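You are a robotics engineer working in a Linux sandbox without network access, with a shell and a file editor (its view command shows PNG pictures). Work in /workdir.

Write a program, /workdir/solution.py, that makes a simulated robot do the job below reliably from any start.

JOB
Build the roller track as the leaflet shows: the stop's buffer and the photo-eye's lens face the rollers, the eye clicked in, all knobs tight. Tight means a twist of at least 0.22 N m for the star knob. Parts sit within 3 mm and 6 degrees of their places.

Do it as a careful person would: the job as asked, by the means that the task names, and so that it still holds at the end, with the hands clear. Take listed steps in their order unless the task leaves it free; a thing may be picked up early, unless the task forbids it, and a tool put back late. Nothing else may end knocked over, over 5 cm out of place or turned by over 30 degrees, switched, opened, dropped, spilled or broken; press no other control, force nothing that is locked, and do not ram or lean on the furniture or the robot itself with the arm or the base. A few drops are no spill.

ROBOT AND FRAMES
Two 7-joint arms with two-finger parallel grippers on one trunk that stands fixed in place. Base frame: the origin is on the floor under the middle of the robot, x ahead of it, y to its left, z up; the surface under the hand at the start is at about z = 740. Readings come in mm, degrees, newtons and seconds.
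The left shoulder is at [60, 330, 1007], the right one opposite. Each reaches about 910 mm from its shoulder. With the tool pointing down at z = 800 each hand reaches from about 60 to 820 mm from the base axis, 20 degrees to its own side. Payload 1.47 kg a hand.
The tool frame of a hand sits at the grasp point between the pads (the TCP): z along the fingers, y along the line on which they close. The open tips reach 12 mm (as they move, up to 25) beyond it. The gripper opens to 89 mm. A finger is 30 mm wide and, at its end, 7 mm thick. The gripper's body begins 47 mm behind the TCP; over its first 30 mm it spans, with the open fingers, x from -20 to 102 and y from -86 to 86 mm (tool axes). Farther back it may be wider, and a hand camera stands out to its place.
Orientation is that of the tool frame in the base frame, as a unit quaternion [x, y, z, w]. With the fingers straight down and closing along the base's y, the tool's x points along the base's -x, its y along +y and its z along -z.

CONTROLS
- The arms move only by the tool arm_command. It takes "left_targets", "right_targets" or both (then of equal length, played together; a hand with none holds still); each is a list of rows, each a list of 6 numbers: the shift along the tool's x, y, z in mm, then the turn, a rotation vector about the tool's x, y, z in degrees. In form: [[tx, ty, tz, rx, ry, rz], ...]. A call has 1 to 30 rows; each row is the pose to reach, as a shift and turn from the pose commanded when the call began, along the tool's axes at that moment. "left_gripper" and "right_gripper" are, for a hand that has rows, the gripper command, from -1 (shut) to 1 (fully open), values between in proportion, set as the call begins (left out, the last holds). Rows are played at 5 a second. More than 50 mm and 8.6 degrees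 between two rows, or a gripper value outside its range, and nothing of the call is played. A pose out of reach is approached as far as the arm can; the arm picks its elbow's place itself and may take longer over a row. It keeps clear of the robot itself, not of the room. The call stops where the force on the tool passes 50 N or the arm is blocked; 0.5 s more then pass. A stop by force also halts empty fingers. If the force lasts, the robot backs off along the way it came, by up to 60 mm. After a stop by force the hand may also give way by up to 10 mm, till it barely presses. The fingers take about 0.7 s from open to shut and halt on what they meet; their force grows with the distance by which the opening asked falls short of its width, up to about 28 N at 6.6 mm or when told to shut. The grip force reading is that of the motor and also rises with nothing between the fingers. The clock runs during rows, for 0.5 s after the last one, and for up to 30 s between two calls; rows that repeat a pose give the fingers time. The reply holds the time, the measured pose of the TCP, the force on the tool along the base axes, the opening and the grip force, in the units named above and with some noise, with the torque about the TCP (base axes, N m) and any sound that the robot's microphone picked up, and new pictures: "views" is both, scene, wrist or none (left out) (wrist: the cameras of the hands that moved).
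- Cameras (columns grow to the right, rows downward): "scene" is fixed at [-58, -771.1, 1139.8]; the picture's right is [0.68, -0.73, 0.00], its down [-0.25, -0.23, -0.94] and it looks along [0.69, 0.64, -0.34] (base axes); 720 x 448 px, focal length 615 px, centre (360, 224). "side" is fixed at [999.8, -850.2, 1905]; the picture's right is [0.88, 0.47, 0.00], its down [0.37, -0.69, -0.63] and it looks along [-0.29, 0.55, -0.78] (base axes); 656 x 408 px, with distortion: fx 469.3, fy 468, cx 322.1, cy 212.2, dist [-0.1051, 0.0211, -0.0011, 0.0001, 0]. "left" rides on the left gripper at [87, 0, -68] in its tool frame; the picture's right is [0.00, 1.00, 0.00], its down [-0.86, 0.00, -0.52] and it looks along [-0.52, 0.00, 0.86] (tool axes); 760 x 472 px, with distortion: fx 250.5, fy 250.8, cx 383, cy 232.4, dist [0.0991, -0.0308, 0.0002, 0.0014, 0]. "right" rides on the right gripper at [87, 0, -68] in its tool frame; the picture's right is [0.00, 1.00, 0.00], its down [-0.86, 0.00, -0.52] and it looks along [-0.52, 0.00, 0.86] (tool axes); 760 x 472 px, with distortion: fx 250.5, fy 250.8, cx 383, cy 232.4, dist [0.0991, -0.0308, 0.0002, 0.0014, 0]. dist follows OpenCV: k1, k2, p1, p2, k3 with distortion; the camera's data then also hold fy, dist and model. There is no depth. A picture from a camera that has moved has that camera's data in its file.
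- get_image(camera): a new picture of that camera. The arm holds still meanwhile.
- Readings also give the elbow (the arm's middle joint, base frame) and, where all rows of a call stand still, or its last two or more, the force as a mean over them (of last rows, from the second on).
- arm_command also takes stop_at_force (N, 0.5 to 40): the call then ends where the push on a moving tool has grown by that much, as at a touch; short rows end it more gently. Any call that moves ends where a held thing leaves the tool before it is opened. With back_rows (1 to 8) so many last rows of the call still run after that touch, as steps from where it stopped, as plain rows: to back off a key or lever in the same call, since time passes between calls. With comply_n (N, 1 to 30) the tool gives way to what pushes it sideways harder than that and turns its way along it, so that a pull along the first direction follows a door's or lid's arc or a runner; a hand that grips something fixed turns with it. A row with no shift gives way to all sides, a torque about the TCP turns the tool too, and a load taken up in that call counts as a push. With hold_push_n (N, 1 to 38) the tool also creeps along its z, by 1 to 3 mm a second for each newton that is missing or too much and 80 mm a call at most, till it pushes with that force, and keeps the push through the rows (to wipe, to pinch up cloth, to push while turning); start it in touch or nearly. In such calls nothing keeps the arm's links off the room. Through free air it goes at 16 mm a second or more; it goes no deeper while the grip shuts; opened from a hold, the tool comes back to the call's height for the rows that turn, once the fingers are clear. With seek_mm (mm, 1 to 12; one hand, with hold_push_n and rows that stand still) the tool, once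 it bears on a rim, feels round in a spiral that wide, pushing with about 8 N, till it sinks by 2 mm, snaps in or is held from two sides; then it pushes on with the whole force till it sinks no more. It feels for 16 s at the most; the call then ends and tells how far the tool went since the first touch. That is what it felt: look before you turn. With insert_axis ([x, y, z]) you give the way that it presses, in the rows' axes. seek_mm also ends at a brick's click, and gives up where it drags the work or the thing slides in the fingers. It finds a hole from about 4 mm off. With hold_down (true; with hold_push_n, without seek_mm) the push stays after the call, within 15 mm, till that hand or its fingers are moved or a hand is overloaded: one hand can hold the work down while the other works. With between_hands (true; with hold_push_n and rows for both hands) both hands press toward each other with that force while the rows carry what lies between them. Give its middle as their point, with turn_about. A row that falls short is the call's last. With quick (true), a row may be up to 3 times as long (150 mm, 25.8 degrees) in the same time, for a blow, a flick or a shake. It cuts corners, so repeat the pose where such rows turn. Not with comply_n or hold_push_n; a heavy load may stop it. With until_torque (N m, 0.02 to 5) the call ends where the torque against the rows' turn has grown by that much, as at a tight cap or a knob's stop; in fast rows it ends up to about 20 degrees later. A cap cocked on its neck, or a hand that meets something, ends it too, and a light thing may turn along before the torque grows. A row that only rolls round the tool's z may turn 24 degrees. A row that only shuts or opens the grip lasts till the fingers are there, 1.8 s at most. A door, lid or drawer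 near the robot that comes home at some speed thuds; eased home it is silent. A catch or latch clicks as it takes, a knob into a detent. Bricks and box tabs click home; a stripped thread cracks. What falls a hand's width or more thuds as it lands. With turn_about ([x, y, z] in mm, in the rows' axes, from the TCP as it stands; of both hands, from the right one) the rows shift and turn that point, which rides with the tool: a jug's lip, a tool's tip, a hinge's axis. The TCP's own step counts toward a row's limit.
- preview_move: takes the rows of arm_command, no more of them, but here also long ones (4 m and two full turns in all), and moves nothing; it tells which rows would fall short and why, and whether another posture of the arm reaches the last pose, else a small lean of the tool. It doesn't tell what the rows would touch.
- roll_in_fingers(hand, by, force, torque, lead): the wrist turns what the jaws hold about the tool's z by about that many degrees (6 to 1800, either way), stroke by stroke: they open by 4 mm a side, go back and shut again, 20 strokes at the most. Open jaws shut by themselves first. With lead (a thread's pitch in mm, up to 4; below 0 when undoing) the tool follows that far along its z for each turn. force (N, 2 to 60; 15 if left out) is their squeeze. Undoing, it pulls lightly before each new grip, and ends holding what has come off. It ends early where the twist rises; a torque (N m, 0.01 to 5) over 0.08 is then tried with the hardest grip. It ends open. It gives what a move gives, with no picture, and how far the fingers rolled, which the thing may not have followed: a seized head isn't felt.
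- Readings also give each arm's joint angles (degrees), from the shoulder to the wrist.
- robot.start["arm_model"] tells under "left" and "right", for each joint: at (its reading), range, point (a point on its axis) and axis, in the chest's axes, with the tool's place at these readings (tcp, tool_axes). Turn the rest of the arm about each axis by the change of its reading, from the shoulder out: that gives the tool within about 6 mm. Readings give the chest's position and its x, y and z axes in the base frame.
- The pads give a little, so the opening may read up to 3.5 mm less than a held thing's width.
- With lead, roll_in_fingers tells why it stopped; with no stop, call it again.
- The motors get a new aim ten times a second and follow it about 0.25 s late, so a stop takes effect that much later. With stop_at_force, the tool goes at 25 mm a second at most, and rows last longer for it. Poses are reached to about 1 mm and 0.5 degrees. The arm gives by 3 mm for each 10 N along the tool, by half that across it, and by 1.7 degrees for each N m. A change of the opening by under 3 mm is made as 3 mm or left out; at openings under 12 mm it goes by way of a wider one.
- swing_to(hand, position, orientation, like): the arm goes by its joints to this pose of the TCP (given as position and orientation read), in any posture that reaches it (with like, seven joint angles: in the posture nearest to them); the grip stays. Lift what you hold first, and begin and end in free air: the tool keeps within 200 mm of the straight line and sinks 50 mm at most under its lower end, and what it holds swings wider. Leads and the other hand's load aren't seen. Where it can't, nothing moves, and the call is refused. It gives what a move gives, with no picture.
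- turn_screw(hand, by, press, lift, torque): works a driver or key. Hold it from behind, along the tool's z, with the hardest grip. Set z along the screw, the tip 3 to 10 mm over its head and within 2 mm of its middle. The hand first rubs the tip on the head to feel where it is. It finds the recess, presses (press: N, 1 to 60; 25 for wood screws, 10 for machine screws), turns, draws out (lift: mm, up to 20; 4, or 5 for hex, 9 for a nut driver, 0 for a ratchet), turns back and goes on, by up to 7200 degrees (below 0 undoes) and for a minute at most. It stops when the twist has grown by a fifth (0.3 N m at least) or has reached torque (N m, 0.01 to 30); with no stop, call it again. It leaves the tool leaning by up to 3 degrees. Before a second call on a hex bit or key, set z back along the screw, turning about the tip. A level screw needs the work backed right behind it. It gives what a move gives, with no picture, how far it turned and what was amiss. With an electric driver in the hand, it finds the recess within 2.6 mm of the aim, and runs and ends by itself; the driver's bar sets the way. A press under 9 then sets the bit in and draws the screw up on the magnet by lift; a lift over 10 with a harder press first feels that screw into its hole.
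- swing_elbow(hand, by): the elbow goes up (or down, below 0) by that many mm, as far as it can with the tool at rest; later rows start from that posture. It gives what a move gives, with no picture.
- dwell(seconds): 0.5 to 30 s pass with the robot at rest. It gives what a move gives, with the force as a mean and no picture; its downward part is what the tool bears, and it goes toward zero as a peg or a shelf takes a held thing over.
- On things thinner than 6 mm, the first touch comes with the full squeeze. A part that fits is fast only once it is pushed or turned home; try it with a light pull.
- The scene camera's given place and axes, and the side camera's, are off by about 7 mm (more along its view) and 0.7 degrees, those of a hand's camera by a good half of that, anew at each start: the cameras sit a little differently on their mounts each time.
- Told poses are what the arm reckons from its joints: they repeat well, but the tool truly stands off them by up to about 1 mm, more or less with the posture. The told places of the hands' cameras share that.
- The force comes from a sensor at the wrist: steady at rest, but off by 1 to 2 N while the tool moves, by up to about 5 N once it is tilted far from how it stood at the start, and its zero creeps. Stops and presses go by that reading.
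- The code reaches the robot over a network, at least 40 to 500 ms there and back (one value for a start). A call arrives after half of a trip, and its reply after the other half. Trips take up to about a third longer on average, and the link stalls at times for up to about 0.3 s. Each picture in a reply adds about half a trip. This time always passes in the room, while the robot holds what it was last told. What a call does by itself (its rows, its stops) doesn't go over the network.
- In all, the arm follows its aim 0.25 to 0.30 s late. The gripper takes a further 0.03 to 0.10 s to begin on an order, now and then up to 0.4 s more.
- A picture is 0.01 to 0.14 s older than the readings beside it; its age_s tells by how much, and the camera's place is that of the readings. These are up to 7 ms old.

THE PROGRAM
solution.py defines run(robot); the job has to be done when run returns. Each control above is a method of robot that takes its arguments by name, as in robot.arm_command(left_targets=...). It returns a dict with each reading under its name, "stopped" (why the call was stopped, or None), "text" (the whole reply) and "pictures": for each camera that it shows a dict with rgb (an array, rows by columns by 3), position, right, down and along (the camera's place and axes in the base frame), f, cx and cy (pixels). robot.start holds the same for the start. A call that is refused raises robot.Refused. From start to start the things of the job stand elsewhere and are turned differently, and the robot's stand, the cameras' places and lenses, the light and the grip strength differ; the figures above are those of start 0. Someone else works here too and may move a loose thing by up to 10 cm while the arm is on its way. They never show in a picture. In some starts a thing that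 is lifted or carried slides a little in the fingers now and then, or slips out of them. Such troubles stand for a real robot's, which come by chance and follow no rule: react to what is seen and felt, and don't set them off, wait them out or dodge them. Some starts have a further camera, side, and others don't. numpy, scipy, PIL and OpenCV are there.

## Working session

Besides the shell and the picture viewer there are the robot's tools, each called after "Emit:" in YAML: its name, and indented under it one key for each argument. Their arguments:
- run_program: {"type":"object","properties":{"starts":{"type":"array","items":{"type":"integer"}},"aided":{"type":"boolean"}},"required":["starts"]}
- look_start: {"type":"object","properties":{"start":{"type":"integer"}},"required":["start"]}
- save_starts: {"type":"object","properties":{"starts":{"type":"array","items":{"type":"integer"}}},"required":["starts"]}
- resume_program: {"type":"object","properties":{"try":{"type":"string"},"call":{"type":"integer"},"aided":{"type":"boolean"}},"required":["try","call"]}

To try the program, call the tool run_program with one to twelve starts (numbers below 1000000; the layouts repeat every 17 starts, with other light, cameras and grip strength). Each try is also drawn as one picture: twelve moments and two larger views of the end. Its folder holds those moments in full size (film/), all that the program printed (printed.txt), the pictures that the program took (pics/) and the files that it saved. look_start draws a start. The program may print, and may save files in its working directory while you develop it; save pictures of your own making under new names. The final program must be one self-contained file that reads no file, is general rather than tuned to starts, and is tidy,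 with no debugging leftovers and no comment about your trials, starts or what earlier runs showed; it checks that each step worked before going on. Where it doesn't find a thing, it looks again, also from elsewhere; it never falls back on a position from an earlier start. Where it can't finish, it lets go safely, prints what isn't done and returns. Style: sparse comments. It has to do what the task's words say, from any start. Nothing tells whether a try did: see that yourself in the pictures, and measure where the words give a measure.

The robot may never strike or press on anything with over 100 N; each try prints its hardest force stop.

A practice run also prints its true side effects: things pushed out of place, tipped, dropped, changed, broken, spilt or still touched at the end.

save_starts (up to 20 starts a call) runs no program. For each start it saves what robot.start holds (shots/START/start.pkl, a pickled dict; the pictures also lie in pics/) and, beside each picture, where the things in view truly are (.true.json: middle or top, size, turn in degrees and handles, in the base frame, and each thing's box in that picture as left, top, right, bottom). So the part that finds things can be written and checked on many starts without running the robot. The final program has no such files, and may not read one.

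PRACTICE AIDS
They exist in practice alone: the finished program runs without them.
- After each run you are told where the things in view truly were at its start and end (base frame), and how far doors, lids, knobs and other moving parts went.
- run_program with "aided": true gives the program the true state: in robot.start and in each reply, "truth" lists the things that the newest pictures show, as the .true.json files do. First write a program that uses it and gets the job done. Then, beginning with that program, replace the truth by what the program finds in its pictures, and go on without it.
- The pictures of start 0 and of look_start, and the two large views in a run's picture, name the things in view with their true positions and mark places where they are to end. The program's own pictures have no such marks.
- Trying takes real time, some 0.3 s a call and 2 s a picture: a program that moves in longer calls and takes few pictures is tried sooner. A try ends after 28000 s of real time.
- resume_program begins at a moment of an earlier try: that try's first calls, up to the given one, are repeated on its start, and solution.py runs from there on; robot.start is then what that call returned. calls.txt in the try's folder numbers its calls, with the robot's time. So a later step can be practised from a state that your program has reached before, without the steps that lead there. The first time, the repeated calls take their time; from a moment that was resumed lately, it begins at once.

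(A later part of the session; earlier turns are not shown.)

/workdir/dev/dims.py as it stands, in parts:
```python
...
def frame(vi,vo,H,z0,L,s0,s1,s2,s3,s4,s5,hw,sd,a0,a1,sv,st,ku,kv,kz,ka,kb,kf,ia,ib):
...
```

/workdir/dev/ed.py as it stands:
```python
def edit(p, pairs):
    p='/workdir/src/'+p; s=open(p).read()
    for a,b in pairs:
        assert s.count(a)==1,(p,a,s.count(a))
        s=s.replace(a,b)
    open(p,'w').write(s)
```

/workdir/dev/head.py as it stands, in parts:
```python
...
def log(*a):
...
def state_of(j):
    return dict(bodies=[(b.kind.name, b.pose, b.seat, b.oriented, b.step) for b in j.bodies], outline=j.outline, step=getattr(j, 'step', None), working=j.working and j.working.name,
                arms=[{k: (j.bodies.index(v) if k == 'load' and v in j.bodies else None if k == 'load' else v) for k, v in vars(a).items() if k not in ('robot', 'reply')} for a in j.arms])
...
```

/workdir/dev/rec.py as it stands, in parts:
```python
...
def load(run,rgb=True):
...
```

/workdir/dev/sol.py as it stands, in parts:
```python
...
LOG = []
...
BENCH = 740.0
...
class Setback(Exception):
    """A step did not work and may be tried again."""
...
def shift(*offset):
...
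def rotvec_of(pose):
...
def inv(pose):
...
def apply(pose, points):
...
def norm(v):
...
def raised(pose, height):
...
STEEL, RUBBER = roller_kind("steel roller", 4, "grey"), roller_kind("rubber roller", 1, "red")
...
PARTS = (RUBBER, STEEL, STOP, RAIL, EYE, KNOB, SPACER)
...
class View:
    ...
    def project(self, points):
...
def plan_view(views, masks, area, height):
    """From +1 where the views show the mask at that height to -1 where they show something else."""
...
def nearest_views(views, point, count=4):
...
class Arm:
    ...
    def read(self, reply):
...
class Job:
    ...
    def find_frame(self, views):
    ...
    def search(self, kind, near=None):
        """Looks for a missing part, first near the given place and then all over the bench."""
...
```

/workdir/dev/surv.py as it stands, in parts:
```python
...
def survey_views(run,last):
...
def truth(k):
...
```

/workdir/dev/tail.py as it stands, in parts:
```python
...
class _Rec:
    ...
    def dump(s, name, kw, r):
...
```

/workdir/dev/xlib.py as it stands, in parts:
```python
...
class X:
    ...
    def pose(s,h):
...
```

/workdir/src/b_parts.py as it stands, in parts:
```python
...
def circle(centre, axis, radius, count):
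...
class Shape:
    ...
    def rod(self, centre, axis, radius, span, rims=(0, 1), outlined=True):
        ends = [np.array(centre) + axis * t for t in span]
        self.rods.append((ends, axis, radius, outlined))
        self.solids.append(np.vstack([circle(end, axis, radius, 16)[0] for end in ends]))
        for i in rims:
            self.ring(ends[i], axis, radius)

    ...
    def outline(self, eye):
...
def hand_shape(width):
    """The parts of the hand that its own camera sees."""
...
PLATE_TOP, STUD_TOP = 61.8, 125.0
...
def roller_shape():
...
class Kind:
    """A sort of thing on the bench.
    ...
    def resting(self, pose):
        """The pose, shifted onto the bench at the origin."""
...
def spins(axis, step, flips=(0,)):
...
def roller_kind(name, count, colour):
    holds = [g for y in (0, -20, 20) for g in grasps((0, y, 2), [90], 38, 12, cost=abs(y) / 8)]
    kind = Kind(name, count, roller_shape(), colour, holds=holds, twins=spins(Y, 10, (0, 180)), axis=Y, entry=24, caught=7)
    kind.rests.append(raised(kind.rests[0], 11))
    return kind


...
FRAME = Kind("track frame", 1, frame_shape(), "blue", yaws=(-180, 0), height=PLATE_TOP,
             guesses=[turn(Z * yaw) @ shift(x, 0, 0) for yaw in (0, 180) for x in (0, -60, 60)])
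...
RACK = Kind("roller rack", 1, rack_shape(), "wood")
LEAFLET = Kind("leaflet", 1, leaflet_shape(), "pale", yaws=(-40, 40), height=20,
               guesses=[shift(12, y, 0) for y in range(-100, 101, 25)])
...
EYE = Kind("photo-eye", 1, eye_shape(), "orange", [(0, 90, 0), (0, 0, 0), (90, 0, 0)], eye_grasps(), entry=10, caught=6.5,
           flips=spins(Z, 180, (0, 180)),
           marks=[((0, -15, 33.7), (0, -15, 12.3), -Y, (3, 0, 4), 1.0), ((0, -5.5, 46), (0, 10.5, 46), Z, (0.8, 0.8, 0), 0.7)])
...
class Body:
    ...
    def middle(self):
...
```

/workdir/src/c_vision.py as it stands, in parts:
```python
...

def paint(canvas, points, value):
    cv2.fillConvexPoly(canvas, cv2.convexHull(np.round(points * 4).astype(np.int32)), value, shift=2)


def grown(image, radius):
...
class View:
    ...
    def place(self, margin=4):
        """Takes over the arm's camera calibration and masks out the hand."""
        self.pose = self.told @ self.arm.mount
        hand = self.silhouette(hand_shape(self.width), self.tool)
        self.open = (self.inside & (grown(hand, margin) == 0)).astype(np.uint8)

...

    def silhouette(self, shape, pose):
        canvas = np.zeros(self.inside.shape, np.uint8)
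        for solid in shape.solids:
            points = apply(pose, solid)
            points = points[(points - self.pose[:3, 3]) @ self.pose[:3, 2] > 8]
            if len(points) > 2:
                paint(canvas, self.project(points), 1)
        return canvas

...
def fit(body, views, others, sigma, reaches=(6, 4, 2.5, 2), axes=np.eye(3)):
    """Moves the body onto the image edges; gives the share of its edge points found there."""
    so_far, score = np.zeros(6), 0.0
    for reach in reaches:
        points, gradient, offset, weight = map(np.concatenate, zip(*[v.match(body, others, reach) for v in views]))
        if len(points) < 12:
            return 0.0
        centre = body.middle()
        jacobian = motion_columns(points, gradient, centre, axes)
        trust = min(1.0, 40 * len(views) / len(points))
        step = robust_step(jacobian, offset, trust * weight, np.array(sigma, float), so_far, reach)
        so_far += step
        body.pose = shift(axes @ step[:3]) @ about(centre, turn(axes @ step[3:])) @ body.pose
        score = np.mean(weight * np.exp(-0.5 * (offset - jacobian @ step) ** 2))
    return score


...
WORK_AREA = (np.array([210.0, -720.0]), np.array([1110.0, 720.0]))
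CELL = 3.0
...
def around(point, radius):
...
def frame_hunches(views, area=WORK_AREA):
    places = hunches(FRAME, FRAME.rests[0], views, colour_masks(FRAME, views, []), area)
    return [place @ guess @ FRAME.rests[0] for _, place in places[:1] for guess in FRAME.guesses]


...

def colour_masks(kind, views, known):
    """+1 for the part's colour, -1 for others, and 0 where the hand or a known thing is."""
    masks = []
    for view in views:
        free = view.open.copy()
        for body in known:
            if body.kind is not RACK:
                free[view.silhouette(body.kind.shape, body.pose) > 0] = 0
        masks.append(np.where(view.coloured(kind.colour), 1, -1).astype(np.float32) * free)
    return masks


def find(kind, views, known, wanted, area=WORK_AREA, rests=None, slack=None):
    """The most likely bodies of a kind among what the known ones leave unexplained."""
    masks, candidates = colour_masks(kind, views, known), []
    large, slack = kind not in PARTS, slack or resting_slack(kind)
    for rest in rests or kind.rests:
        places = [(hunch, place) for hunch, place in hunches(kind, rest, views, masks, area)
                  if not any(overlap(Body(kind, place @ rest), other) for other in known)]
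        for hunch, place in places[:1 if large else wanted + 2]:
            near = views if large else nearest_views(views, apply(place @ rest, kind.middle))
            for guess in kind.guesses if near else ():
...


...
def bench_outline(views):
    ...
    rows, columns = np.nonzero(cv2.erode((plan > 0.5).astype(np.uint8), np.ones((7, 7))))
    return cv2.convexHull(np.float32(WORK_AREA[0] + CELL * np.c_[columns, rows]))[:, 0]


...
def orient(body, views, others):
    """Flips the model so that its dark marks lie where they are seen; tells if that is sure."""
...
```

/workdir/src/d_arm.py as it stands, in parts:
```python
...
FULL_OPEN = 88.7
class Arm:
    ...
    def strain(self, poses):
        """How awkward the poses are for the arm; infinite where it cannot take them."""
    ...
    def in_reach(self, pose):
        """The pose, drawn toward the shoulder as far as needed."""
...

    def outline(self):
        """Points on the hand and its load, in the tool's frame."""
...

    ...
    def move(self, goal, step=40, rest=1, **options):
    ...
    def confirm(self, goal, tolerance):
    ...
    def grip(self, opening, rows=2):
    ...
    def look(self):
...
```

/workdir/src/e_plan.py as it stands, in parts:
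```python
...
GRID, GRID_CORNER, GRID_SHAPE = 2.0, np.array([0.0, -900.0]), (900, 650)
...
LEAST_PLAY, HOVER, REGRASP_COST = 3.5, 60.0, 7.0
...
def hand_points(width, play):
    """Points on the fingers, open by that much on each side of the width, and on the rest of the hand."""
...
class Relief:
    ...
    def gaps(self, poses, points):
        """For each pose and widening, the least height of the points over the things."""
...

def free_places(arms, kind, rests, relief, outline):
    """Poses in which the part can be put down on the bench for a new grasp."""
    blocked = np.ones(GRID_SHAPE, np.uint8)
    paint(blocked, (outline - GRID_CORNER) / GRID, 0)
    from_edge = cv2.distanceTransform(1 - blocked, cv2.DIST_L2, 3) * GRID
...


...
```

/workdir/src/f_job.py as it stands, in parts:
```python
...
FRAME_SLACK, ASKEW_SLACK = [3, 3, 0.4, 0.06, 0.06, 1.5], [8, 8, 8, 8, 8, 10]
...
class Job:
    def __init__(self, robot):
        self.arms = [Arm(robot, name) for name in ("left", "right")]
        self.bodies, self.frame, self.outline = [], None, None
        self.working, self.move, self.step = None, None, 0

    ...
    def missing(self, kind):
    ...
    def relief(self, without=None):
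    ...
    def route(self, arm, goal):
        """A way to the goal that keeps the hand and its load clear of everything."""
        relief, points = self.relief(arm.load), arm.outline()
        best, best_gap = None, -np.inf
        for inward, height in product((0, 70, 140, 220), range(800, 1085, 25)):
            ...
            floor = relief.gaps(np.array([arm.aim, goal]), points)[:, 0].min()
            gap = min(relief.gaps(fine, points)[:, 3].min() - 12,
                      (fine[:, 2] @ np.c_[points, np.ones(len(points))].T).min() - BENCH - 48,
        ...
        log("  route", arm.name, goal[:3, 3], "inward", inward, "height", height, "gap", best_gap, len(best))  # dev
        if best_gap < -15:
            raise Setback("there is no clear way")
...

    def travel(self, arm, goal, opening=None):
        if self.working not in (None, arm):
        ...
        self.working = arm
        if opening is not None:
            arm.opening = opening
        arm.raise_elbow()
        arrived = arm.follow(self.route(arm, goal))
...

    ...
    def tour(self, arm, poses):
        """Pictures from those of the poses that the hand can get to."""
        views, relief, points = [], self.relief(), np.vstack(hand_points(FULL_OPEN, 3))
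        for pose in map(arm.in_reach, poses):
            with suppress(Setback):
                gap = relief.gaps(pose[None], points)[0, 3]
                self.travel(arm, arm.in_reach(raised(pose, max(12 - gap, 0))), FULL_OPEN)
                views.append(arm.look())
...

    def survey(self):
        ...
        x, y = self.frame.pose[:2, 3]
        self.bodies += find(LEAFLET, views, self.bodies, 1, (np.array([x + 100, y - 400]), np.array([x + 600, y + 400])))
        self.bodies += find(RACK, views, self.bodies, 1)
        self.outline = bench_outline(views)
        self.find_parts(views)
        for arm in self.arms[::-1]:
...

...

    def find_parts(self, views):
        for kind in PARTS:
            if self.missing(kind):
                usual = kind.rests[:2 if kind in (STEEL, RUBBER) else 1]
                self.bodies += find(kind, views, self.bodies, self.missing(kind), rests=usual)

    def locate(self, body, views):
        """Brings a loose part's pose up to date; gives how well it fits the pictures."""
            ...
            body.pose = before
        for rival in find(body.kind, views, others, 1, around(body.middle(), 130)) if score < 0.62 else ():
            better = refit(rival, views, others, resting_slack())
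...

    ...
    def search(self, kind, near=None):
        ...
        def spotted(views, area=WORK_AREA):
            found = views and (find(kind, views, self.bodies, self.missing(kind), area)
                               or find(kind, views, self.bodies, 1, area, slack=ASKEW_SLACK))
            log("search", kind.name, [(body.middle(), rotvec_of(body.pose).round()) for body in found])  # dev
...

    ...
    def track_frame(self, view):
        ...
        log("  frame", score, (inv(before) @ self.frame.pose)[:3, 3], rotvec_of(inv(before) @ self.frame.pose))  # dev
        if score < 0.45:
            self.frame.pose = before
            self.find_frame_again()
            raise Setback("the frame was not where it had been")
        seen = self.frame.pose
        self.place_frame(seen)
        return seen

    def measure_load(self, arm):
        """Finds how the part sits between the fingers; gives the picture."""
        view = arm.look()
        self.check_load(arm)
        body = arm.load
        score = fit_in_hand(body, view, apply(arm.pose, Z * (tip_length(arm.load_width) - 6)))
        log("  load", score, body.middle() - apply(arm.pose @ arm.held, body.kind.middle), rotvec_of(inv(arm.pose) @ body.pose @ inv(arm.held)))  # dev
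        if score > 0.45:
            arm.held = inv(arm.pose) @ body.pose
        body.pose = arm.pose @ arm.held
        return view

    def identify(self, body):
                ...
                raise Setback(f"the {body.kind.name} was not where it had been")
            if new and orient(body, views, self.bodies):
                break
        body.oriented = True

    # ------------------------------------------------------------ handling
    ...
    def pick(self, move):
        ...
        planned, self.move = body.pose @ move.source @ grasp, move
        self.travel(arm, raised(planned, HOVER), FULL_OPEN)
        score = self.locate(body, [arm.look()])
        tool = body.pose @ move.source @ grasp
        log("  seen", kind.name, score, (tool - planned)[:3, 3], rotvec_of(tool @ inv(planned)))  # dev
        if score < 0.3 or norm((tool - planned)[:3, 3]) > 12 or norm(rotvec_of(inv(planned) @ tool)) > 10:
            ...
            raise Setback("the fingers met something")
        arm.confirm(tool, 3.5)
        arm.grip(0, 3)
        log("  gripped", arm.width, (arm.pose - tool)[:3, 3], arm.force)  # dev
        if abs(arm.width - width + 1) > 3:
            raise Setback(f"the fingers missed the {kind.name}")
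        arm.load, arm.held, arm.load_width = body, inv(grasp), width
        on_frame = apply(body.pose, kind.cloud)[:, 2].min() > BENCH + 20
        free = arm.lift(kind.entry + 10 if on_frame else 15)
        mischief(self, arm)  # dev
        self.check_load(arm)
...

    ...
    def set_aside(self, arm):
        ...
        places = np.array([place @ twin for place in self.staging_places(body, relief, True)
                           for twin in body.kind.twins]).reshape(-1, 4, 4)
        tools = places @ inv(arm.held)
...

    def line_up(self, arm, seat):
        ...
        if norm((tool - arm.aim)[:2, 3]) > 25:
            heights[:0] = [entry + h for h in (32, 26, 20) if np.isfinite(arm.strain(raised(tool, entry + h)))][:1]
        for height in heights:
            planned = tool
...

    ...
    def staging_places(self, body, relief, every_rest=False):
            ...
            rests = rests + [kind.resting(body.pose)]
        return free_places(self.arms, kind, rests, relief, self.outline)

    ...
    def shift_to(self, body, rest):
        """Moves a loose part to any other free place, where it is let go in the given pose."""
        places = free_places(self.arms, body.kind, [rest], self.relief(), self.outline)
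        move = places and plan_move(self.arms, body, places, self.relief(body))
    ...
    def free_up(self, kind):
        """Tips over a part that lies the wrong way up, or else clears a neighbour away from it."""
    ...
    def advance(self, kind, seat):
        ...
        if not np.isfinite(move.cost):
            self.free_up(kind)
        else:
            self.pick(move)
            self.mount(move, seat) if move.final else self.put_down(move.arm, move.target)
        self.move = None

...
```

```bash
cd /workdir/dev && cp -r ../src ../src_013 && cat > e1.py <<'EOF'
from ed import edit
edit('b_parts.py',[
("""        self.solids.append(np.vstack([circle(end, axis, radius, 16)[0] for end in ends]))
""","""        stations = np.linspace(*ends, int((span[1] - span[0]) / 20) + 2)
        self.solids.append(np.vstack([circle(station, axis, radius, 16)[0] for station in stations]))
"""),
])
edit('c_vision.py',[
("hand = self.silhouette(hand_shape(self.width), self.tool)","hand = self.silhouette(hand_shape(self.width).solids, self.tool)"),
("""    def silhouette(self, shape, pose):
        canvas = np.zeros(self.inside.shape, np.uint8)
        for solid in shape.solids:
""","""    def silhouette(self, solids, pose):
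        canvas = np.zeros(self.inside.shape, np.uint8)
        for solid in solids:
"""),
("""        score = np.mean(weight * np.exp(-0.5 * (offset - jacobian @ step) ** 2))
    return score
""","""        score = np.sum(weight * np.exp(-0.5 * (offset - jacobian @ step) ** 2)) / max(len(points), 30)
    return score
"""),
('''def colour_masks(kind, views, known):
    """+1 for the part's colour, -1 for others, and 0 where the hand or a known thing is."""
    masks = []
    for view in views:
        free = view.open.copy()
        for body in known:
            if body.kind is not RACK:
                free[view.silhouette(body.kind.shape, body.pose) > 0] = 0
''','''def colour_masks(kind, views, known=(), bench=None):
    """+1 for the part's colour, -1 for others, and 0 on the hand, on known things and off the bench."""
    masks = []
    for view in views:
        free = view.open * (1 if bench is None else view.silhouette([bench], np.eye(4)))
        for body in known:
            if body.kind is not RACK:
                free[view.silhouette(body.kind.shape.solids, body.pose) > 0] = 0
'''),
("colour_masks(FRAME, views, [])","colour_masks(FRAME, views)"),
('''def find(kind, views, known, wanted, area=WORK_AREA, rests=None, slack=None):''','''def find(kind, views, known, bench, wanted, area=WORK_AREA, rests=None, slack=None):'''),
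("masks, candidates = colour_masks(kind, views, known), []","masks, candidates = colour_masks(kind, views, known, bench if kind.colour in FLOOR_COLOURS else None), []"),
('''    return cv2.convexHull(np.float32(WORK_AREA[0] + CELL * np.c_[columns, rows]))[:, 0]
''','''    corners = cv2.convexHull(np.float32(WORK_AREA[0] + CELL * np.c_[columns, rows]))[:, 0]
    corners = np.c_[corners, np.full(len(corners), BENCH)]
    return np.linspace(corners, np.roll(corners, 1, 0), 60).reshape(-1, 3)
'''),
('''}


def paint(''','''}
FLOOR_COLOURS = ("grey", "pale", "dark")


def paint('''),
])
edit('d_arm.py',[("    def outline(self):","    def hull(self):")])
edit('e_plan.py',[("def free_places(arms, kind, rests, relief, outline):","def free_places(arms, kind, rests, relief, bench):"),
("paint(blocked, (outline - GRID_CORNER) / GRID, 0)","paint(blocked, (bench[:, :2] - GRID_CORNER) / GRID, 0)")])
edit('f_job.py',[
("self.bodies, self.frame, self.outline = [], None, None","self.bodies, self.frame, self.bench = [], None, None"),
("relief, points = self.relief(arm.load), arm.outline()\n","relief, points, margin = self.relief(arm.load), arm.hull(), 24 if arm.load else 12\n"),
("gap = min(relief.gaps(fine, points)[:, 3].min() - 12,","gap = min(relief.gaps(fine, points)[:, 3].min() - margin,"),
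("        if best_gap < -15:","        if best_gap < -3 - margin:"),
('''        views, relief, points = [], self.relief(), np.vstack(hand_points(FULL_OPEN, 3))
''','''        views, relief = [], self.relief(arm.load)
        points = arm.hull() if arm.load else np.vstack(hand_points(FULL_OPEN, 3))
'''),
("arm.in_reach(raised(pose, max(12 - gap, 0))), FULL_OPEN)","arm.in_reach(raised(pose, max(12 - gap, 0))))"),
('''    def travel(self, arm, goal, opening=None):''','''    def travel(self, arm, goal, opening=FULL_OPEN):'''),
('''        if opening is not None:
            arm.opening = opening
''','''        if not arm.load:
            arm.opening = opening
'''),
("self.travel(arm, raised(planned, HOVER), FULL_OPEN)","self.travel(arm, raised(planned, HOVER))"),
('''        self.bodies += find(LEAFLET, views, self.bodies, 1, (np.array([x + 100, y - 400]), np.array([x + 600, y + 400])))
        self.bodies += find(RACK, views, self.bodies, 1)
        self.outline = bench_outline(views)
''','''        behind = (np.array([x + 100, y - 400]), np.array([x + 600, y + 400]))
        self.bodies += find(LEAFLET, views, self.bodies, None, 1, behind)
        self.bodies += find(RACK, views, self.bodies, None, 1)
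'''),
('''    def find_parts(self, views):
''','''    def find_parts(self, views):
        self.bench = bench_outline(views)
'''),
("find(kind, views, self.bodies, self.missing(kind), rests=usual)","find(kind, views, self.bodies, self.bench, self.missing(kind), rests=usual)"),
("find(body.kind, views, others, 1, around(","find(body.kind, views, others, self.bench, 1, around("),
("find(kind, views, self.bodies, self.missing(kind), area)","find(kind, views, self.bodies, self.bench, self.missing(kind), area)"),
("find(kind, views, self.bodies, 1, area, slack=ASKEW_SLACK)","find(kind, views, self.bodies, self.bench, 1, area, slack=ASKEW_SLACK)"),
("return free_places(self.arms, kind, rests, relief, self.outline)","return free_places(self.arms, kind, rests, relief, self.bench)"),
("[rest], self.relief(), self.outline)","[rest], self.relief(), self.bench)"),
# marks
('''    def measure_load(self, arm):
''','''    def is_reversed(self, body, view):
        """Tells whether the part's marks show it the other way round than it was taken to be."""
        before = body.pose
        if body.kind is EYE and orient(body, [view], self.bodies):
            body.oriented = True
        else:
            body.pose = before
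        return norm(rotvec_of(inv(before) @ body.pose)) > 90

    def measure_load(self, arm):
'''),
('''        if score > 0.45:
            arm.held = inv(arm.pose) @ body.pose
        body.pose = arm.pose @ arm.held
        return view
''','''        if score < 0.45:
            body.pose = arm.pose @ arm.held
        backward = score > 0.45 and self.is_reversed(body, view)
        arm.held = inv(arm.pose) @ body.pose
        if backward:
            raise Setback(f"the {body.kind.name} is held the wrong way round")
        return view
'''),
('''            if new and orient(body, views, self.bodies):
                break
        body.oriented = True
''','''            if new and orient(body, views, self.bodies):
                body.oriented = True
                return
'''),
('''        score = self.locate(body, [arm.look()])
        tool = body.pose @ move.source @ grasp
''','''        view = arm.look()
        score = self.locate(body, [view])
        if score > 0.45:
            self.is_reversed(body, view)
        tool = body.pose @ move.source @ grasp
'''),
('''        arm.confirm(tool, 3.5)
        arm.grip(0, 3)
''','''        arm.confirm(tool, 3.5)
        before = body.pose
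        score = self.locate(body, [arm.look()])
        log("  close", score, (body.pose - before)[:3, 3], rotvec_of(body.pose @ inv(before)))  # dev
        if score > 0.5 and norm(body.middle() - apply(before, kind.middle)) > 7:
            raise Setback(f"the {kind.name} is no longer between the fingers")
        body.pose = before
        arm.grip(0, 3)
'''),
('''                           for twin in body.kind.twins]).reshape(-1, 4, 4)''','''                           for twin in (EYE.flips if body.kind is EYE else body.kind.twins)]).reshape(-1, 4, 4)'''),
('''            heights[:0] = [entry + h for h in (32, 26, 20) if np.isfinite(arm.strain(raised(tool, entry + h)))][:1]
''','''            over_studs = STUD_TOP + 15 - apply(seat, arm.load.kind.cloud)[:, 2].min()
            choices = np.linspace(max(over_studs, entry + 32), entry + 20, 6)
            heights[:0] = [height for height in choices if np.isfinite(arm.strain(raised(tool, height)))][:1]
'''),
('''            self.free_up(kind)
        else:
''','''            self.free_up(kind)
        elif move.final and not move.body.oriented:
            self.shift_to(move.body, kind.resting(move.body.pose))
        else:
'''),
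])
EOF
python3 e1.py && sed -i 's/outline=j.outline/outline=j.bench/; s/j.outline = st\[.outline.\]/j.bench = st["outline"] if st["outline"] is None or st["outline"].shape[1] == 3 else np.c_[st["outline"], np.full(len(st["outline"]), 740.)]/' head.py && grep -n "outline" ../src/*.py *.py | grep -v outlined; cat surv.py; cat tail.py; ls ../runs
```

```text
../src/b_parts.py:47:    def outline(self, eye):
../src/c_vision.py:89:        points, tangents = body.kind.shape.outline(own_eye)
../src/c_vision.py:332:def bench_outline(views):
../src/f_job.py:162:        self.bench = bench_outline(views)
dfit.py:15:                e=apply(inv(b.pose),v.pose[:3,3]); P0=S.outline(e)[0]; i=cKDTree(P0).query(apply(inv(b.pose),P))[1]
dfit.py:18:                    P1=s.outline(e)[0]; J.append(dot((P1-P0)[i]@b.pose[:3,:3].T,G)*1e4 if P1.shape==P0.shape else 0*off)
dims.py:29:                e=apply(inv(b.pose),v.pose[:3,3]); P0=S.outline(e)[0]; i=cKDTree(P0).query(apply(inv(b.pose),P))[1]
dims.py:32:                    P1=s.outline(e)[0]; J.append(dot((P1-P0)[i]@b.pose[:3,:3].T,G)*1e4 if P1.shape==P0.shape else 0*off)
e1.py:56:edit('d_arm.py',[("    def outline(self):","    def hull(self):")])
e1.py:57:edit('e_plan.py',[("def free_places(arms, kind, rests, relief, outline):","def free_places(arms, kind, rests, relief, bench):"),
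e1.py:58:("paint(blocked, (outline - GRID_CORNER) / GRID, 0)","paint(blocked, (bench[:, :2] - GRID_CORNER) / GRID, 0)")])
e1.py:60:("self.bodies, self.frame, self.outline = [], None, None","self.bodies, self.frame, self.bench = [], None, None"),
e1.py:61:("relief, points = self.relief(arm.load), arm.outline()\n","relief, points, margin = self.relief(arm.load), arm.hull(), 24 if arm.load else 12\n"),
e1.py:78:        self.outline = bench_outline(views)
e1.py:85:        self.bench = bench_outline(views)
e1.py:91:("return free_places(self.arms, kind, rests, relief, self.outline)","return free_places(self.arms, kind, rests, relief, self.bench)"),
e1.py:92:("[rest], self.relief(), self.outline)","[rest], self.relief(), self.bench)"),
head.py:9:    return dict(bodies=[(b.kind.name, b.pose, b.seat, b.oriented, b.step) for b in j.bodies], outline=j.bench, step=getattr(j, 'step', None), working=j.working and j.working.name,
head.py:17:    j.frame = j.bodies[0] if j.bodies else None; j.bench = st["outline"] if st["outline"] is None or st["outline"].shape[1] == 3 else np.c_[st["outline"], np.full(len(st["outline"]), 740.)]
simplan.py:6:    j=Job(Rb); bs,j.outline=pickle.load(open(f'surv/{name}.pkl','rb')); j.bodies=[Body(KN[n],P) for n,P in bs]; j.frame=j.bodies[0]
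simplan.py:14:            b=j.loose(kind)[0]; m=plan_move(j.arms,b,free_places(j.arms,kind,[kind.brink],j.relief(),j.outline),j.relief(b)); tip=True; txt+=' tip'
sol.py:9:    return dict(bodies=[(b.kind.name, b.pose, b.seat, b.oriented, b.step) for b in j.bodies], outline=j.outline, step=getattr(j, 'step', None), working=j.working and j.working.name,
sol.py:17:    j.frame = j.bodies[0] if j.bodies else None; j.outline = st['outline']
sol.py:190:    def outline(self, eye):
sol.py:545:        points, tangents = body.kind.shape.outline(own_eye)
sol.py:788:def bench_outline(views):
sol.py:886:    def outline(self):
sol.py:1072:def free_places(arms, kind, rests, relief, outline):
sol.py:1075:    paint(blocked, (outline - GRID_CORNER) / GRID, 0)
sol.py:1139:        self.bodies, self.frame, self.outline = [], None, None
sol.py:1158:        relief, points = self.relief(arm.load), arm.outline()
sol.py:1253:        self.outline = bench_outline(views)
sol.py:1649:        return free_places(self.arms, kind, rests, relief, self.outline)
sol.py:1663:        places = free_places(self.arms, body.kind, [rest], self.relief(), self.outline)
surv.py:30:    j.bodies += find(RACK, views, j.bodies, 1); j.outline = bench_outline(views); j.find_parts(views)
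surv.py:42:    pickle.dump(([(b.kind.name,b.pose) for b in j.bodies],j.outline),open(f'/workdir/dev/surv/{name}.pkl','wb'))
from off import *
import sys,time,json
def survey_views(run,last):
    R=load(run,rgb=False)
    class Rb: start=R[0][3]
    j=Job(Rb); V=[]
    for n,name,kw,r in R[1:last+1]:
        if not isinstance(r,dict): continue
        for a in j.arms:
            if a.name+'_position' in r: a.read(r)
        for cam,p in r['pictures'].items():
            if cam in('left','right'):
                p['rgb']=np.ascontiguousarray(cv2.imread(p['file'])[...,::-1]); V.append(View([a for a in j.arms if a.name==cam][0],p)); p['rgb']=None
    return j,V
def truth(k):
    T={}
    for f in glob.glob(f'/workdir/shots/{k}/pics/*.true.json'):
        d=json.load(open(f)); d=d if isinstance(d,list) else d.get('things',d)
        for t in d: T[(t['name'],tuple(np.round(t['centre'],0)))]=t
    return list(T.values())
if __name__=='__main__':
  import re
  for name in sys.argv[1:]:
    run='/workdir/runs/'+name; t0=time.time()
    m=os.path.exists(run+'/log.txt') and re.search(r'\[(\d+) \d+\] have',open(run+'/log.txt').read())
    j,views=survey_views(run,int(m[1]) if m else 999)
    sc=[]; LOG[:]=[lambda s: sc.append(s) if 'support' in s or s.startswith('frame') else None]
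    j.find_frame(views); x,y=j.frame.pose[:2,3]
    j.bodies += find(LEAFLET, views, j.bodies, 1, (np.array([x + 100, y - 400]), np.array([x + 600, y + 400])))
    j.bodies += find(RACK, views, j.bodies, 1); j.outline = bench_outline(views); j.find_parts(views)
    for b in j.bodies:
        if b.kind in PARTS:
            b.oriented = b.oriented or orient(b, views, j.bodies)
            b.sc=refit(b, nearest_views(views, b.middle()) or views, j.bodies, resting_slack(b.kind))
    k=int(name.split('start')[1])%17; T=truth(k); errs=[]
    for b in j.bodies:
        c=[t for t in T if t['name']==b.kind.name]
        if b.kind in PARTS and c:
            e=min(norm(np.array(t['centre'])[:2]-b.middle()[:2]) for t in c)
            if e>4 or b.sc<.55: errs.append(f'{b.kind.name} {e:.0f} sc {b.sc:.2f}')
    print(name,k,len(views),'views %.0fs'%(time.time()-t0),sc[0][:10],'missing',[kk.name for kk in PARTS+(RACK,LEAFLET) if j.missing(kk)],errs,[s[9:] for s in sc if 'support' in s],[b.oriented for b in j.bodies if b.kind.marks],flush=True)
    pickle.dump(([(b.kind.name,b.pose) for b in j.bodies],j.outline),open(f'/workdir/dev/surv/{name}.pkl','wb'))


import pickle as _pk, time as _tm, traceback as _tb
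class _Rec:
    def __init__(s, robot):
        s.r = robot; s.Refused = robot.Refused; s.start = dict(_pk.load(open('/workdir/shots/0/start.pkl', 'rb')), **robot.start); s.n = 0; s.t = robot.start.get('time', 0)
        s.f = open('rec.pkl', 'wb'); s.dump('start', {}, robot.start)
    def dump(s, name, kw, r):
        if isinstance(r, dict):
            r = dict(r); r['pictures'] = {k: dict(v, rgb=cv2.imencode('.png', v['rgb'])[1] if name == 'start' and 0 else None) for k, v in (r.get('pictures') or {}).items()}
        _pk.dump((s.n, name, kw, r), s.f); s.f.flush()
    def __getattr__(s, name):
        def call(**kw):
            s.n += 1
            try: r = getattr(s.r, name)(**kw)
            except s.Refused as e:
                s.dump(name, kw, str(e)); raise
            s.t = r.get('time', s.t); s.dump(name, kw, r); return r
        return call
_run = run
def run(robot):
    cv2.setNumThreads(1)
    rec = _Rec(robot); f = open('log.txt', 'w')
    LOG[:] = [lambda s: (f.write(f'[{rec.n} {rec.t:.0f}] {s}\n'), f.flush())]
    try: _run(rec)
    except Exception:
        log(_tb.format_exc()); print(_tb.format_exc()[-700:])
    log('end cpu', _tm.process_time(), 'rss', __import__('resource').getrusage(0).ru_maxrss // 1000)
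002_start0
003_start0
004_start0
005_start18
005_start19
005_start20
005_start21
005_start24
005_start30
006_start34
006_start36
006_start37
006_start44
006_start47
006_start48
006_start49
006_start50
007_start0
008_start51
008_start53
009_start0
010_start68
010_start70
010_start71
011_start0
012_start73
012_start75
012_start78
012_start81
012_start82
012_start83
012_start84
012_start88
013_start103
013_start106
013_start108
013_start109
013_start110
013_start111
013_start113
013_start114
```

```bash
cd /workdir/dev && python3 build.py lib && sed -i 's/find(LEAFLET, views, j.bodies, 1,/find(LEAFLET, views, j.bodies, None, 1,/; s/find(RACK, views, j.bodies, 1); j.outline = bench_outline(views);/find(RACK, views, j.bodies, None, 1);/; s/j\.outline/j.bench/g' surv.py simplan.py simrest.py && cat >> surv.py <<'EOF'
    print('   bench', j.bench[:,:2].min(0), j.bench[:,:2].max(0), 'least inside', min(cv2.pointPolygonTest(cv2.convexHull(np.float32(j.bench[:,:2])), tuple(map(float,p[:2])), True) for b in j.bodies if b.kind in PARTS for p in apply(b.pose,b.kind.cloud)))
EOF
nproc; (python3 surv.py 013_start103 013_start106 013_start108 013_start109 013_start110 013_start111 013_start113 013_start114 > s1.txt 2>&1 & python3 surv.py 012_start73 012_start75 012_start78 012_start81 012_start82 012_start83 012_start84 012_start88 > s2.txt 2>&1; wait); cut -c1-260 s1.txt s2.txt
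```

```text
2
013_start103 1 16 views 33s frame 0.79 missing [] ['star knob 218 sc 0.70', 'star knob 140 sc 0.64'] [' end stop [ 0.   -7.21] [ 0.  0. -0.]', ' photo-eye [ 0.    0.   -0.28 -0.3 ] [ -0.  -0. 180.]'] [True, False]
   bench [ 330. -588.] [972. 690.] least inside 1.852864886083823
013_start106 4 24 views 34s frame 0.79 missing ['steel roller'] ['star knob 135 sc 0.62', 'star knob 223 sc 0.57'] [' end stop [ 0.   -4.06] [-0.  0. -0.]', ' photo-eye [ 1.57 -0.47 -0.51 -1.99] [ -0. 180.  -0.]'] [True, np.True_]
   bench [ 381. -489.] [1062.  717.] least inside -2.058135986328125
013_start108 6 16 views 32s frame 0.78 missing [] ['star knob 224 sc 0.70', 'star knob 216 sc 0.70'] [' end stop [ 0.   -2.55] [-0.  0.  0.]', ' photo-eye [ 0.    0.   -0.34 -0.51] [ -0.   0. 180.]'] [True, False]
   bench [ 381. -639.] [996. 639.] least inside 5.57122802734375
013_start109 7 16 views 30s frame 0.83 missing [] ['star knob 212 sc 0.82', 'star knob 109 sc 0.74'] [' end stop [ 0.   -2.88] [ 0. -0. -0.]', ' photo-eye [ 1.01  0.    0.   -1.29] [  0.  -0. 180.]'] [True, np.True_]
   bench [ 381. -639.] [984. 639.] least inside 16.70782470703125
013_start110 8 16 views 32s frame 0.84 missing [] ['star knob 142 sc 0.84', 'star knob 228 sc 0.78'] [' end stop [5.88 0.  ] [-0.  0.  0.]', ' photo-eye [ 0.    0.   -0.24 -0.25] [  0.   0. 180.]'] [np.True_, False]
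   bench [ 330. -690.] [1014.  588.] least inside 26.875159176321805
013_start111 9 16 views 25s frame 0.80 missing [] ['star knob 329 sc 0.78', 'star knob 199 sc 0.72'] [' end stop [ 0.   -4.87] [ 0.  0. -0.]', ' photo-eye [ 1.91 -0.2  -0.24 -2.56] [ -0. 180.  -0.]'] [True, np.True_]
   bench [ 282. -540.] [960. 717.] least inside 17.91363525390625
013_start113 11 16 views 25s frame 0.79 missing [] ['end stop 6 sc 0.72', 'star knob 172 sc 0.75', 'star knob 79 sc 0.73'] [' end stop [ 0.  -0.4] [  0.  -0. 180.]', ' photo-eye [ 1.16  0.    0.   -1.63] [ -0. 180.  -0.]'] [np.False_, np.True_]
   bench [ 381. -588.] [1062.  690.] least inside 17.8138427734375
013_start114 12 16 views 31s frame 0.83 missing [] ['star knob 146 sc 0.82', 'star knob 301 sc 0.83'] [' end stop [ 0.   -5.23] [ 0. -0.  0.]', ' photo-eye [ 0.41  0.    0.   -0.51] [ -0. 180.  -0.]'] [True, np.True_]
   bench [ 282. -540.] [963. 717.] least inside 6.218780517578125
012_start73 5 16 views 33s frame 0.82 missing [] ['star knob 174 sc 0.76', 'star knob 170 sc 0.75'] [' end stop [ 0.   -5.34] [ 0. -0. -0.]', ' photo-eye [0. 0. 0. 0.] [ 0. -0. -0.]'] [True, False]
   bench [ 381. -588.] [1062.  690.] least inside 14.120574951171875
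012_start75 7 16 views 30s frame 0.83 missing [] ['star knob 211 sc 0.81', 'star knob 109 sc 0.77'] [' end stop [ 0.  -5.1] [ 0. -0. -0.]', ' photo-eye [ 0.93  0.    0.   -1.2 ] [ -0.   0. 180.]'] [True, np.True_]
   bench [ 381. -639.] [1062.  639.] least inside 16.58795166015625
012_start78 10 16 views 32s frame 0.79 missing [] ['star knob 209 sc 0.72', 'star knob 186 sc 0.70'] [' end stop [ 0.   -6.38] [-0.  0. -0.]', ' photo-eye [ 0.    0.   -0.25 -0.27] [  0.   0. 180.]'] [True, False]
   bench [ 333. -690.] [966. 591.] least inside -4.0948486328125
012_start81 13 16 views 31s frame 0.78 missing [] ['star knob 256 sc 0.63', 'star knob 179 sc 0.61'] [' end stop [ 0.   -4.08] [ 0. -0.  0.]', ' photo-eye [ 0.    0.   -0.2  -0.23] [ -0.   0. 180.]'] [True, False]
   bench [ 384. -540.] [1065.  717.] least inside 11.4627685546875
012_start82 14 16 views 31s frame 0.81 missing [] ['star knob 165 sc 0.69', 'star knob 242 sc 0.70'] [' end stop [ 0.   -4.59] [-0.  0.  0.]', ' photo-eye [ 0.45  0.    0.   -0.6 ] [  0.  -0. 180.]'] [True, np.True_]
   bench [ 432. -540.] [1107.  717.] least inside 7.692626953125
012_start83 15 16 views 26s frame 0.82 missing [] ['star knob 201 sc 0.77', 'star knob 114 sc 0.73'] [' end stop [ 0.   -4.26] [ 0. -0. -0.]', ' photo-eye [ 0.45  0.    0.   -0.59] [ -0. 180.  -0.]'] [True, np.True_]
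   bench [ 381. -540.] [1062.  717.] least inside 11.8455810546875
012_start84 16 24 views 27s frame 0.81 missing ['steel roller'] ['star knob 87 sc 0.80', 'star knob 167 sc 0.74'] [' end stop [6.14 0.  ] [ 0. -0. -0.]', ' photo-eye [ 0.    0.   -0.27 -0.34] [-0.  0. -0.]'] [np.True_, False]
   bench [ 282. -639.] [960. 639.] least inside 19.666900634765625
012_start88 3 16 views 32s frame 0.83 missing [] ['star knob 192 sc 0.78', 'star knob 97 sc 0.78'] [' end stop [ 0.   -1.41] [ -0.  -0. 180.]', ' photo-eye [ 0.44  0.    0.   -0.59] [ -0. 180.  -0.]'] [True, np.True_]
   bench [ 432. -639.] [1107.  639.] least inside -9.02899169921875
```

```bash
cd /workdir/dev && cat off.py | head -40; cat > edge.py <<'EOF'
from surv import *
import re
for name in sys.argv[1:]:
    run='/workdir/runs/'+name
    m=re.search(r'\[(\d+) \d+\] have',open(run+'/log.txt').read())
    j,views=survey_views(run,int(m[1]))
    j.find_frame(views); x,y=j.frame.pose[:2,3]
    j.bodies += find(LEAFLET, views, j.bodies, None, 1, (np.array([x + 100, y - 400]), np.array([x + 600, y + 400])))
    j.bodies += find(RACK, views, j.bodies, None, 1); j.bench=bench_outline(views)
    j.bodies += find(RUBBER, views, j.bodies, j.bench, 1)
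    k=int(name.split('start')[1])%17
    for t in truth(k):
        if 'roller' in t['name']: print(t['name'],t['centre'],t.get('turn'),t.get('size'))
    LOG[:]=[print]
    f=find(STEEL, views, j.bodies, j.bench, 4, rests=STEEL.rests)
    LOG[:]=[]
    masks=colour_masks(STEEL,views,j.bodies,j.bench)
    pl=[plan_view(views,masks,WORK_AREA,h) for h in (749,773)]
    im=np.hstack([np.uint8((p+1)*127) for p in pl]); cv2.imwrite(f'v/e_{k}.png',cv2.resize(im,None,fx=1.5,fy=1.5))
    pickle.dump(None,open('/tmp/x','wb'))
EOF
python3 edge.py 013_start106 012_start84
```

```text
from rec import *
import sol
from sol import *
cv2.setNumThreads(1)
def views_of(run,toldcam=False):
    R=load(run)
    class Rb: start=R[0][3]
    arms={n:Arm(Rb,n) for n in('left','right')}; V=[]
    for n,name,kw,r in R[1:]:
        if not isinstance(r,dict): continue
        if 'left_position' in r:
            for a in arms.values(): a.read(r)
        for cam,p in r['pictures'].items():
            if cam in arms:
                v=View(arms[cam],p); v.n=n; V.append(v)
                if toldcam: v.told[:3,3]=p['position']; v.place()
    return arms,V,R[0][3].get('truth')
def draw(v,bodies,z=1,others=None,mask=True):
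    im=cv2.resize(v.rgb[...,::-1],None,fx=z,fy=z,interpolation=cv2.INTER_CUBIC)
    if mask:
        c,_=cv2.findContours(cv2.resize(v.open,None,fx=z,fy=z,interpolation=0),cv2.RETR_LIST,cv2.CHAIN_APPROX_NONE); cv2.drawContours(im,c,-1,(0,255,255),1)
    for b in bodies:
        P=v.visible_edges(b,bodies if others is None else others)[0]
        for x,y in (v.project(P)+.5)*z-.5: im[int(round(y)):int(round(y))+1+(z>1),int(round(x)):int(round(x))+1+(z>1)]=(255,0,255) if 'rubber' in getattr(b.kind,'name','') or 'eye' in getattr(b.kind,'name','') else (0,0,255)
    return im
steel roller [563.0, 492.0, 770.0] None [37.0, 198.0, 37.0]
rubber roller [683.0, 489.0, 770.0] None [37.0, 198.0, 37.0]
steel roller [443.0, 494.0, 770.0] None [37.0, 198.0, 37.0]
steel roller [386.0, 507.0, 759.0] None [37.0, 198.0, 37.0]
steel roller [503.0, 493.0, 770.0] None [37.0, 198.0, 37.0]
   ? steel roller [563.11 490.9  769.39] hunch 0.62 fit 0.73
   ? steel roller [ 472.65 -186.45  759.52] hunch 0.58 fit 0.26
   ? steel roller [503.05 492.31 769.75] hunch 0.57 fit 0.73
   ? steel roller [515.92 -97.07 759.09] hunch 0.52 fit 0.25
   ? steel roller [ 577.65 -202.07  759.39] hunch 0.52 fit 0.31
   ? steel roller [624.05 -91.32 760.25] hunch 0.49 fit 0.23
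   ? steel roller [562.99 490.87 770.18] hunch 0.69 fit 0.75
   ? steel roller [503.08 492.14 770.71] hunch 0.60 fit 0.75
   ? steel roller [443.08 493.77 770.09] hunch 0.50 fit 0.76
   ? steel roller [ 475.28 -183.8   771.77] hunch 0.38 fit 0.28
   ? steel roller [398.69 502.34 768.03] hunch 0.36 fit 0.37
   ? steel roller [515.57 -95.69 766.65] hunch 0.36 fit 0.24
steel roller [667.0, 369.0, 759.0] None [37.0, 198.0, 37.0]
rubber roller [570.0, 350.0, 770.0] None [37.0, 198.0, 37.0]
steel roller [285.0, 433.0, 759.0] None [37.0, 198.0, 37.0]
steel roller [510.0, 355.0, 770.0] None [37.0, 198.0, 37.0]
steel roller [390.0, 367.0, 770.0] None [37.0, 198.0, 37.0]
   ? steel roller [390.31 367.37 770.13] hunch 0.67 fit 0.74
   ? steel roller [666.62 369.48 759.14] hunch 0.64 fit 0.67
   ? steel roller [509.5  355.91 766.74] hunch 0.63 fit 0.56
   ? steel roller [ 770.94 -348.68  760.55] hunch 0.59 fit 0.23
   ? steel roller [ 663.24 -341.49  759.06] hunch 0.56 fit 0.22
   ? steel roller [ 416.99 -234.2   759.54] hunch 0.51 fit 0.21
   ? steel roller [390.37 367.51 770.5 ] hunch 0.70 fit 0.75
   ? steel roller [509.82 355.76 770.46] hunch 0.69 fit 0.64
   ? steel roller [666.54 369.46 759.38] hunch 0.68 fit 0.66
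   ? steel roller [ 767.63 -354.7   763.29] hunch 0.48 fit 0.22
   ? steel roller [ 423.06 -227.    765.57] hunch 0.37 fit 0.19
   ? steel roller [ 662.08 -340.25  771.37] hunch 0.37 fit 0.22
```

```bash
cd /workdir/dev && sed -i 's/    j.bodies += find(RUBBER, views, j.bodies, j.bench, 1)/    views=views[:16]; j.find_parts(views)/; s/f=find(STEEL, views, j.bodies, j.bench, 4, rests=STEEL.rests)/f=find(STEEL, views, j.bodies, j.bench, 1, rests=STEEL.rests)/' edge.py && python3 edge.py 013_start106 012_start84
```

```text
steel roller [563.0, 492.0, 770.0] None [37.0, 198.0, 37.0]
rubber roller [683.0, 489.0, 770.0] None [37.0, 198.0, 37.0]
steel roller [443.0, 494.0, 770.0] None [37.0, 198.0, 37.0]
steel roller [386.0, 507.0, 759.0] None [37.0, 198.0, 37.0]
steel roller [503.0, 493.0, 770.0] None [37.0, 198.0, 37.0]
   ? steel roller [404.59 505.69 760.17] hunch 0.36 fit 0.35
   ? steel roller [404.23 502.55 766.85] hunch 0.37 fit 0.32
   ? steel roller [ 516.74 -108.89  768.81] hunch 0.23 fit 0.21
steel roller [667.0, 369.0, 759.0] None [37.0, 198.0, 37.0]
rubber roller [570.0, 350.0, 770.0] None [37.0, 198.0, 37.0]
steel roller [285.0, 433.0, 759.0] None [37.0, 198.0, 37.0]
steel roller [510.0, 355.0, 770.0] None [37.0, 198.0, 37.0]
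steel roller [390.0, 367.0, 770.0] None [37.0, 198.0, 37.0]
   ? steel roller [290.51 432.82 759.37] hunch 0.29 fit 0.52
   ? steel roller [ 897.68 -322.49  759.41] hunch 0.28 fit 0.15
   ? steel roller [ 866.75 -323.18  760.01] hunch 0.26 fit 0.23
   ? steel roller [ 887.13 -313.94  770.11] hunch 0.30 fit 0.11
   ? steel roller [292.28 432.44 761.67] hunch 0.29 fit 0.52
   ? steel roller [ 866.11 -322.9   769.34] hunch 0.26 fit 0.18
```

View /workdir/dev/v/e_16.png

```text
The path /workdir/dev/v/e_16.png does not exist. Please provide a valid path.
```

```bash
cd /workdir/dev && cat >> edge.py <<'EOF'
    t=[t for t in truth(k) if t['name']=='steel roller' and t['centre'][2]<760]; p=np.array(min(t,key=lambda t:t['centre'][0])['centre'])
    near=nearest_views(views,p); ims=[]
    for v in near:
        u,w=v.project(p).astype(int); im=cv2.copyMakeBorder(v.rgb[...,::-1],150,150,150,150,0)[w+30:w+270,u:u+300]
        mk=cv2.copyMakeBorder(np.uint8((masks[views.index(v)]+1)*127),150,150,150,150,0)[w+30:w+270,u:u+300]
        ims.append(np.vstack([im,cv2.cvtColor(mk,8)]))
    cv2.imwrite(f'v/e_{k}.png',np.hstack(ims))
EOF
mkdir -p v; python3 edge.py 013_start106 012_start84 >/dev/null; python3 -c "
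import cv2,numpy as np
a=[cv2.imread(f'v/e_{k}.png') for k in (4,16)]; w=max(x.shape[1] for x in a)
cv2.imwrite('v/a.png',np.vstack([cv2.copyMakeBorder(x,0,0,0,w-x.shape[1],0) for x in a]))"; pwd; ls v | head -30
```

```text
/workdir/dev
a.png
e_16.png
e_4.png
```

View /workdir/dev/v/a.png

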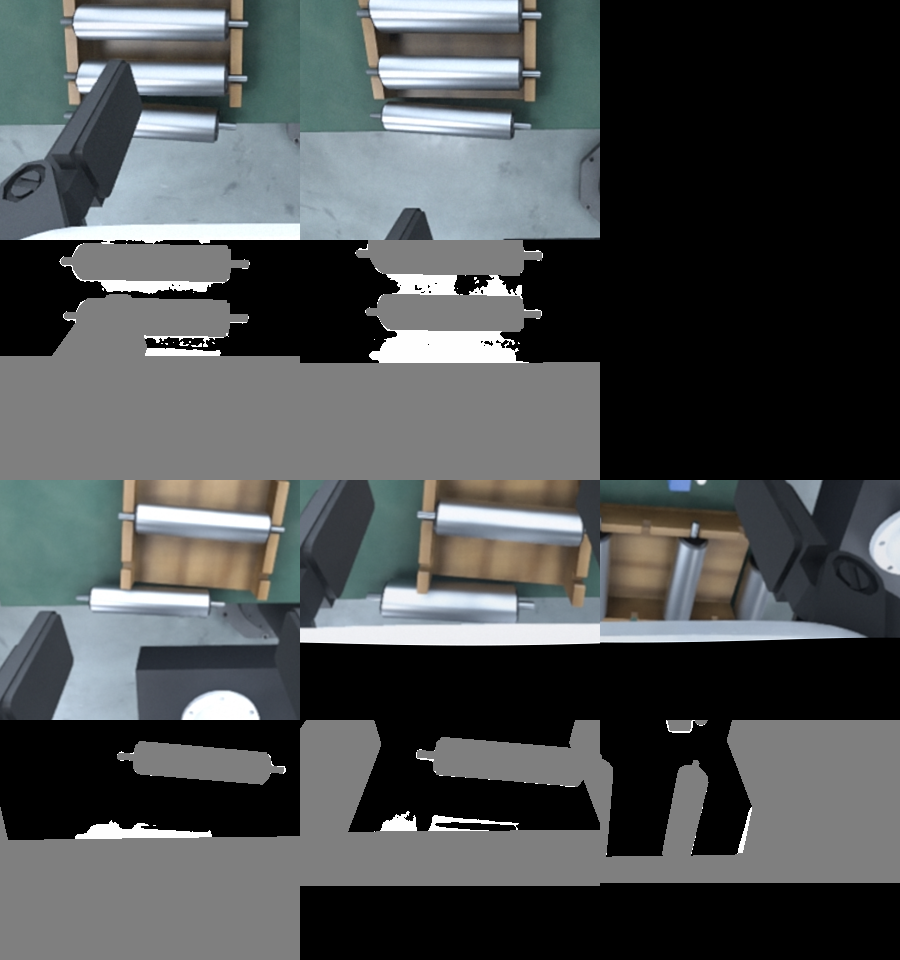

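```bash
cd /workdir/dev && python3 - <<'EOF'
from ed import edit
edit('b_parts.py',[("""    kind = Kind(name, count, roller_shape(), colour, holds=holds, twins=spins(Y, 10, (0, 180)), axis=Y, entry=24, caught=7)
""","""    kind = Kind(name, count, roller_shape(), colour, holds=holds, twins=spins(Y, 10, (0, 180)), axis=Y, entry=24, caught=7,
                guesses=[shift(x, 0, 0) for x in (0, -14, 14)])
""")])
EOF
python3 build.py lib; python3 edge.py 013_start106 012_start84 | grep '?'
```

```text
   ? steel roller [404.59 505.69 760.17] hunch 0.36 fit 0.35
   ? steel roller [393.98 506.57 759.71] hunch 0.36 fit 0.48
   ? steel roller [418.83 499.36 759.07] hunch 0.36 fit 0.50
   ? steel roller [404.23 502.55 766.85] hunch 0.37 fit 0.32
   ? steel roller [387.25 505.3  761.22] hunch 0.37 fit 0.79
   ? steel roller [419.62 499.85 761.57] hunch 0.37 fit 0.53
   ? steel roller [ 516.74 -108.89  768.81] hunch 0.23 fit 0.21
   ? steel roller [ 515.72 -119.98  767.82] hunch 0.23 fit 0.11
   ? steel roller [516.94 -94.95 767.54] hunch 0.23 fit 0.20
   ? steel roller [290.51 432.82 759.37] hunch 0.29 fit 0.52
   ? steel roller [296.38 432.2  759.53] hunch 0.29 fit 0.33
   ? steel roller [285.08 432.97 759.74] hunch 0.29 fit 0.73
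   ? steel roller [ 897.68 -322.49  759.41] hunch 0.28 fit 0.15
   ? steel roller [ 881.44 -310.88  759.28] hunch 0.28 fit 0.16
   ? steel roller [ 915.59 -318.3   759.09] hunch 0.28 fit 0.10
   ? steel roller [ 866.75 -323.18  760.01] hunch 0.26 fit 0.23
   ? steel roller [ 872.05 -339.25  759.67] hunch 0.26 fit 0.13
   ? steel roller [ 869.3  -312.96  759.8 ] hunch 0.26 fit 0.23
   ? steel roller [ 887.13 -313.94  770.11] hunch 0.30 fit 0.11
   ? steel roller [ 870.9  -318.49  770.09] hunch 0.30 fit 0.12
   ? steel roller [ 902.66 -327.55  770.15] hunch 0.30 fit 0.09
   ? steel roller [292.28 432.44 761.67] hunch 0.29 fit 0.52
   ? steel roller [307.24 434.7  769.17] hunch 0.29 fit 0.26
   ? steel roller [281.17 433.46 768.4 ] hunch 0.29 fit 0.50
   ? steel roller [ 866.11 -322.9   769.34] hunch 0.26 fit 0.18
   ? steel roller [ 864.83 -343.4   770.71] hunch 0.26 fit 0.11
   ? steel roller [ 863.72 -312.44  768.25] hunch 0.26 fit 0.24
```

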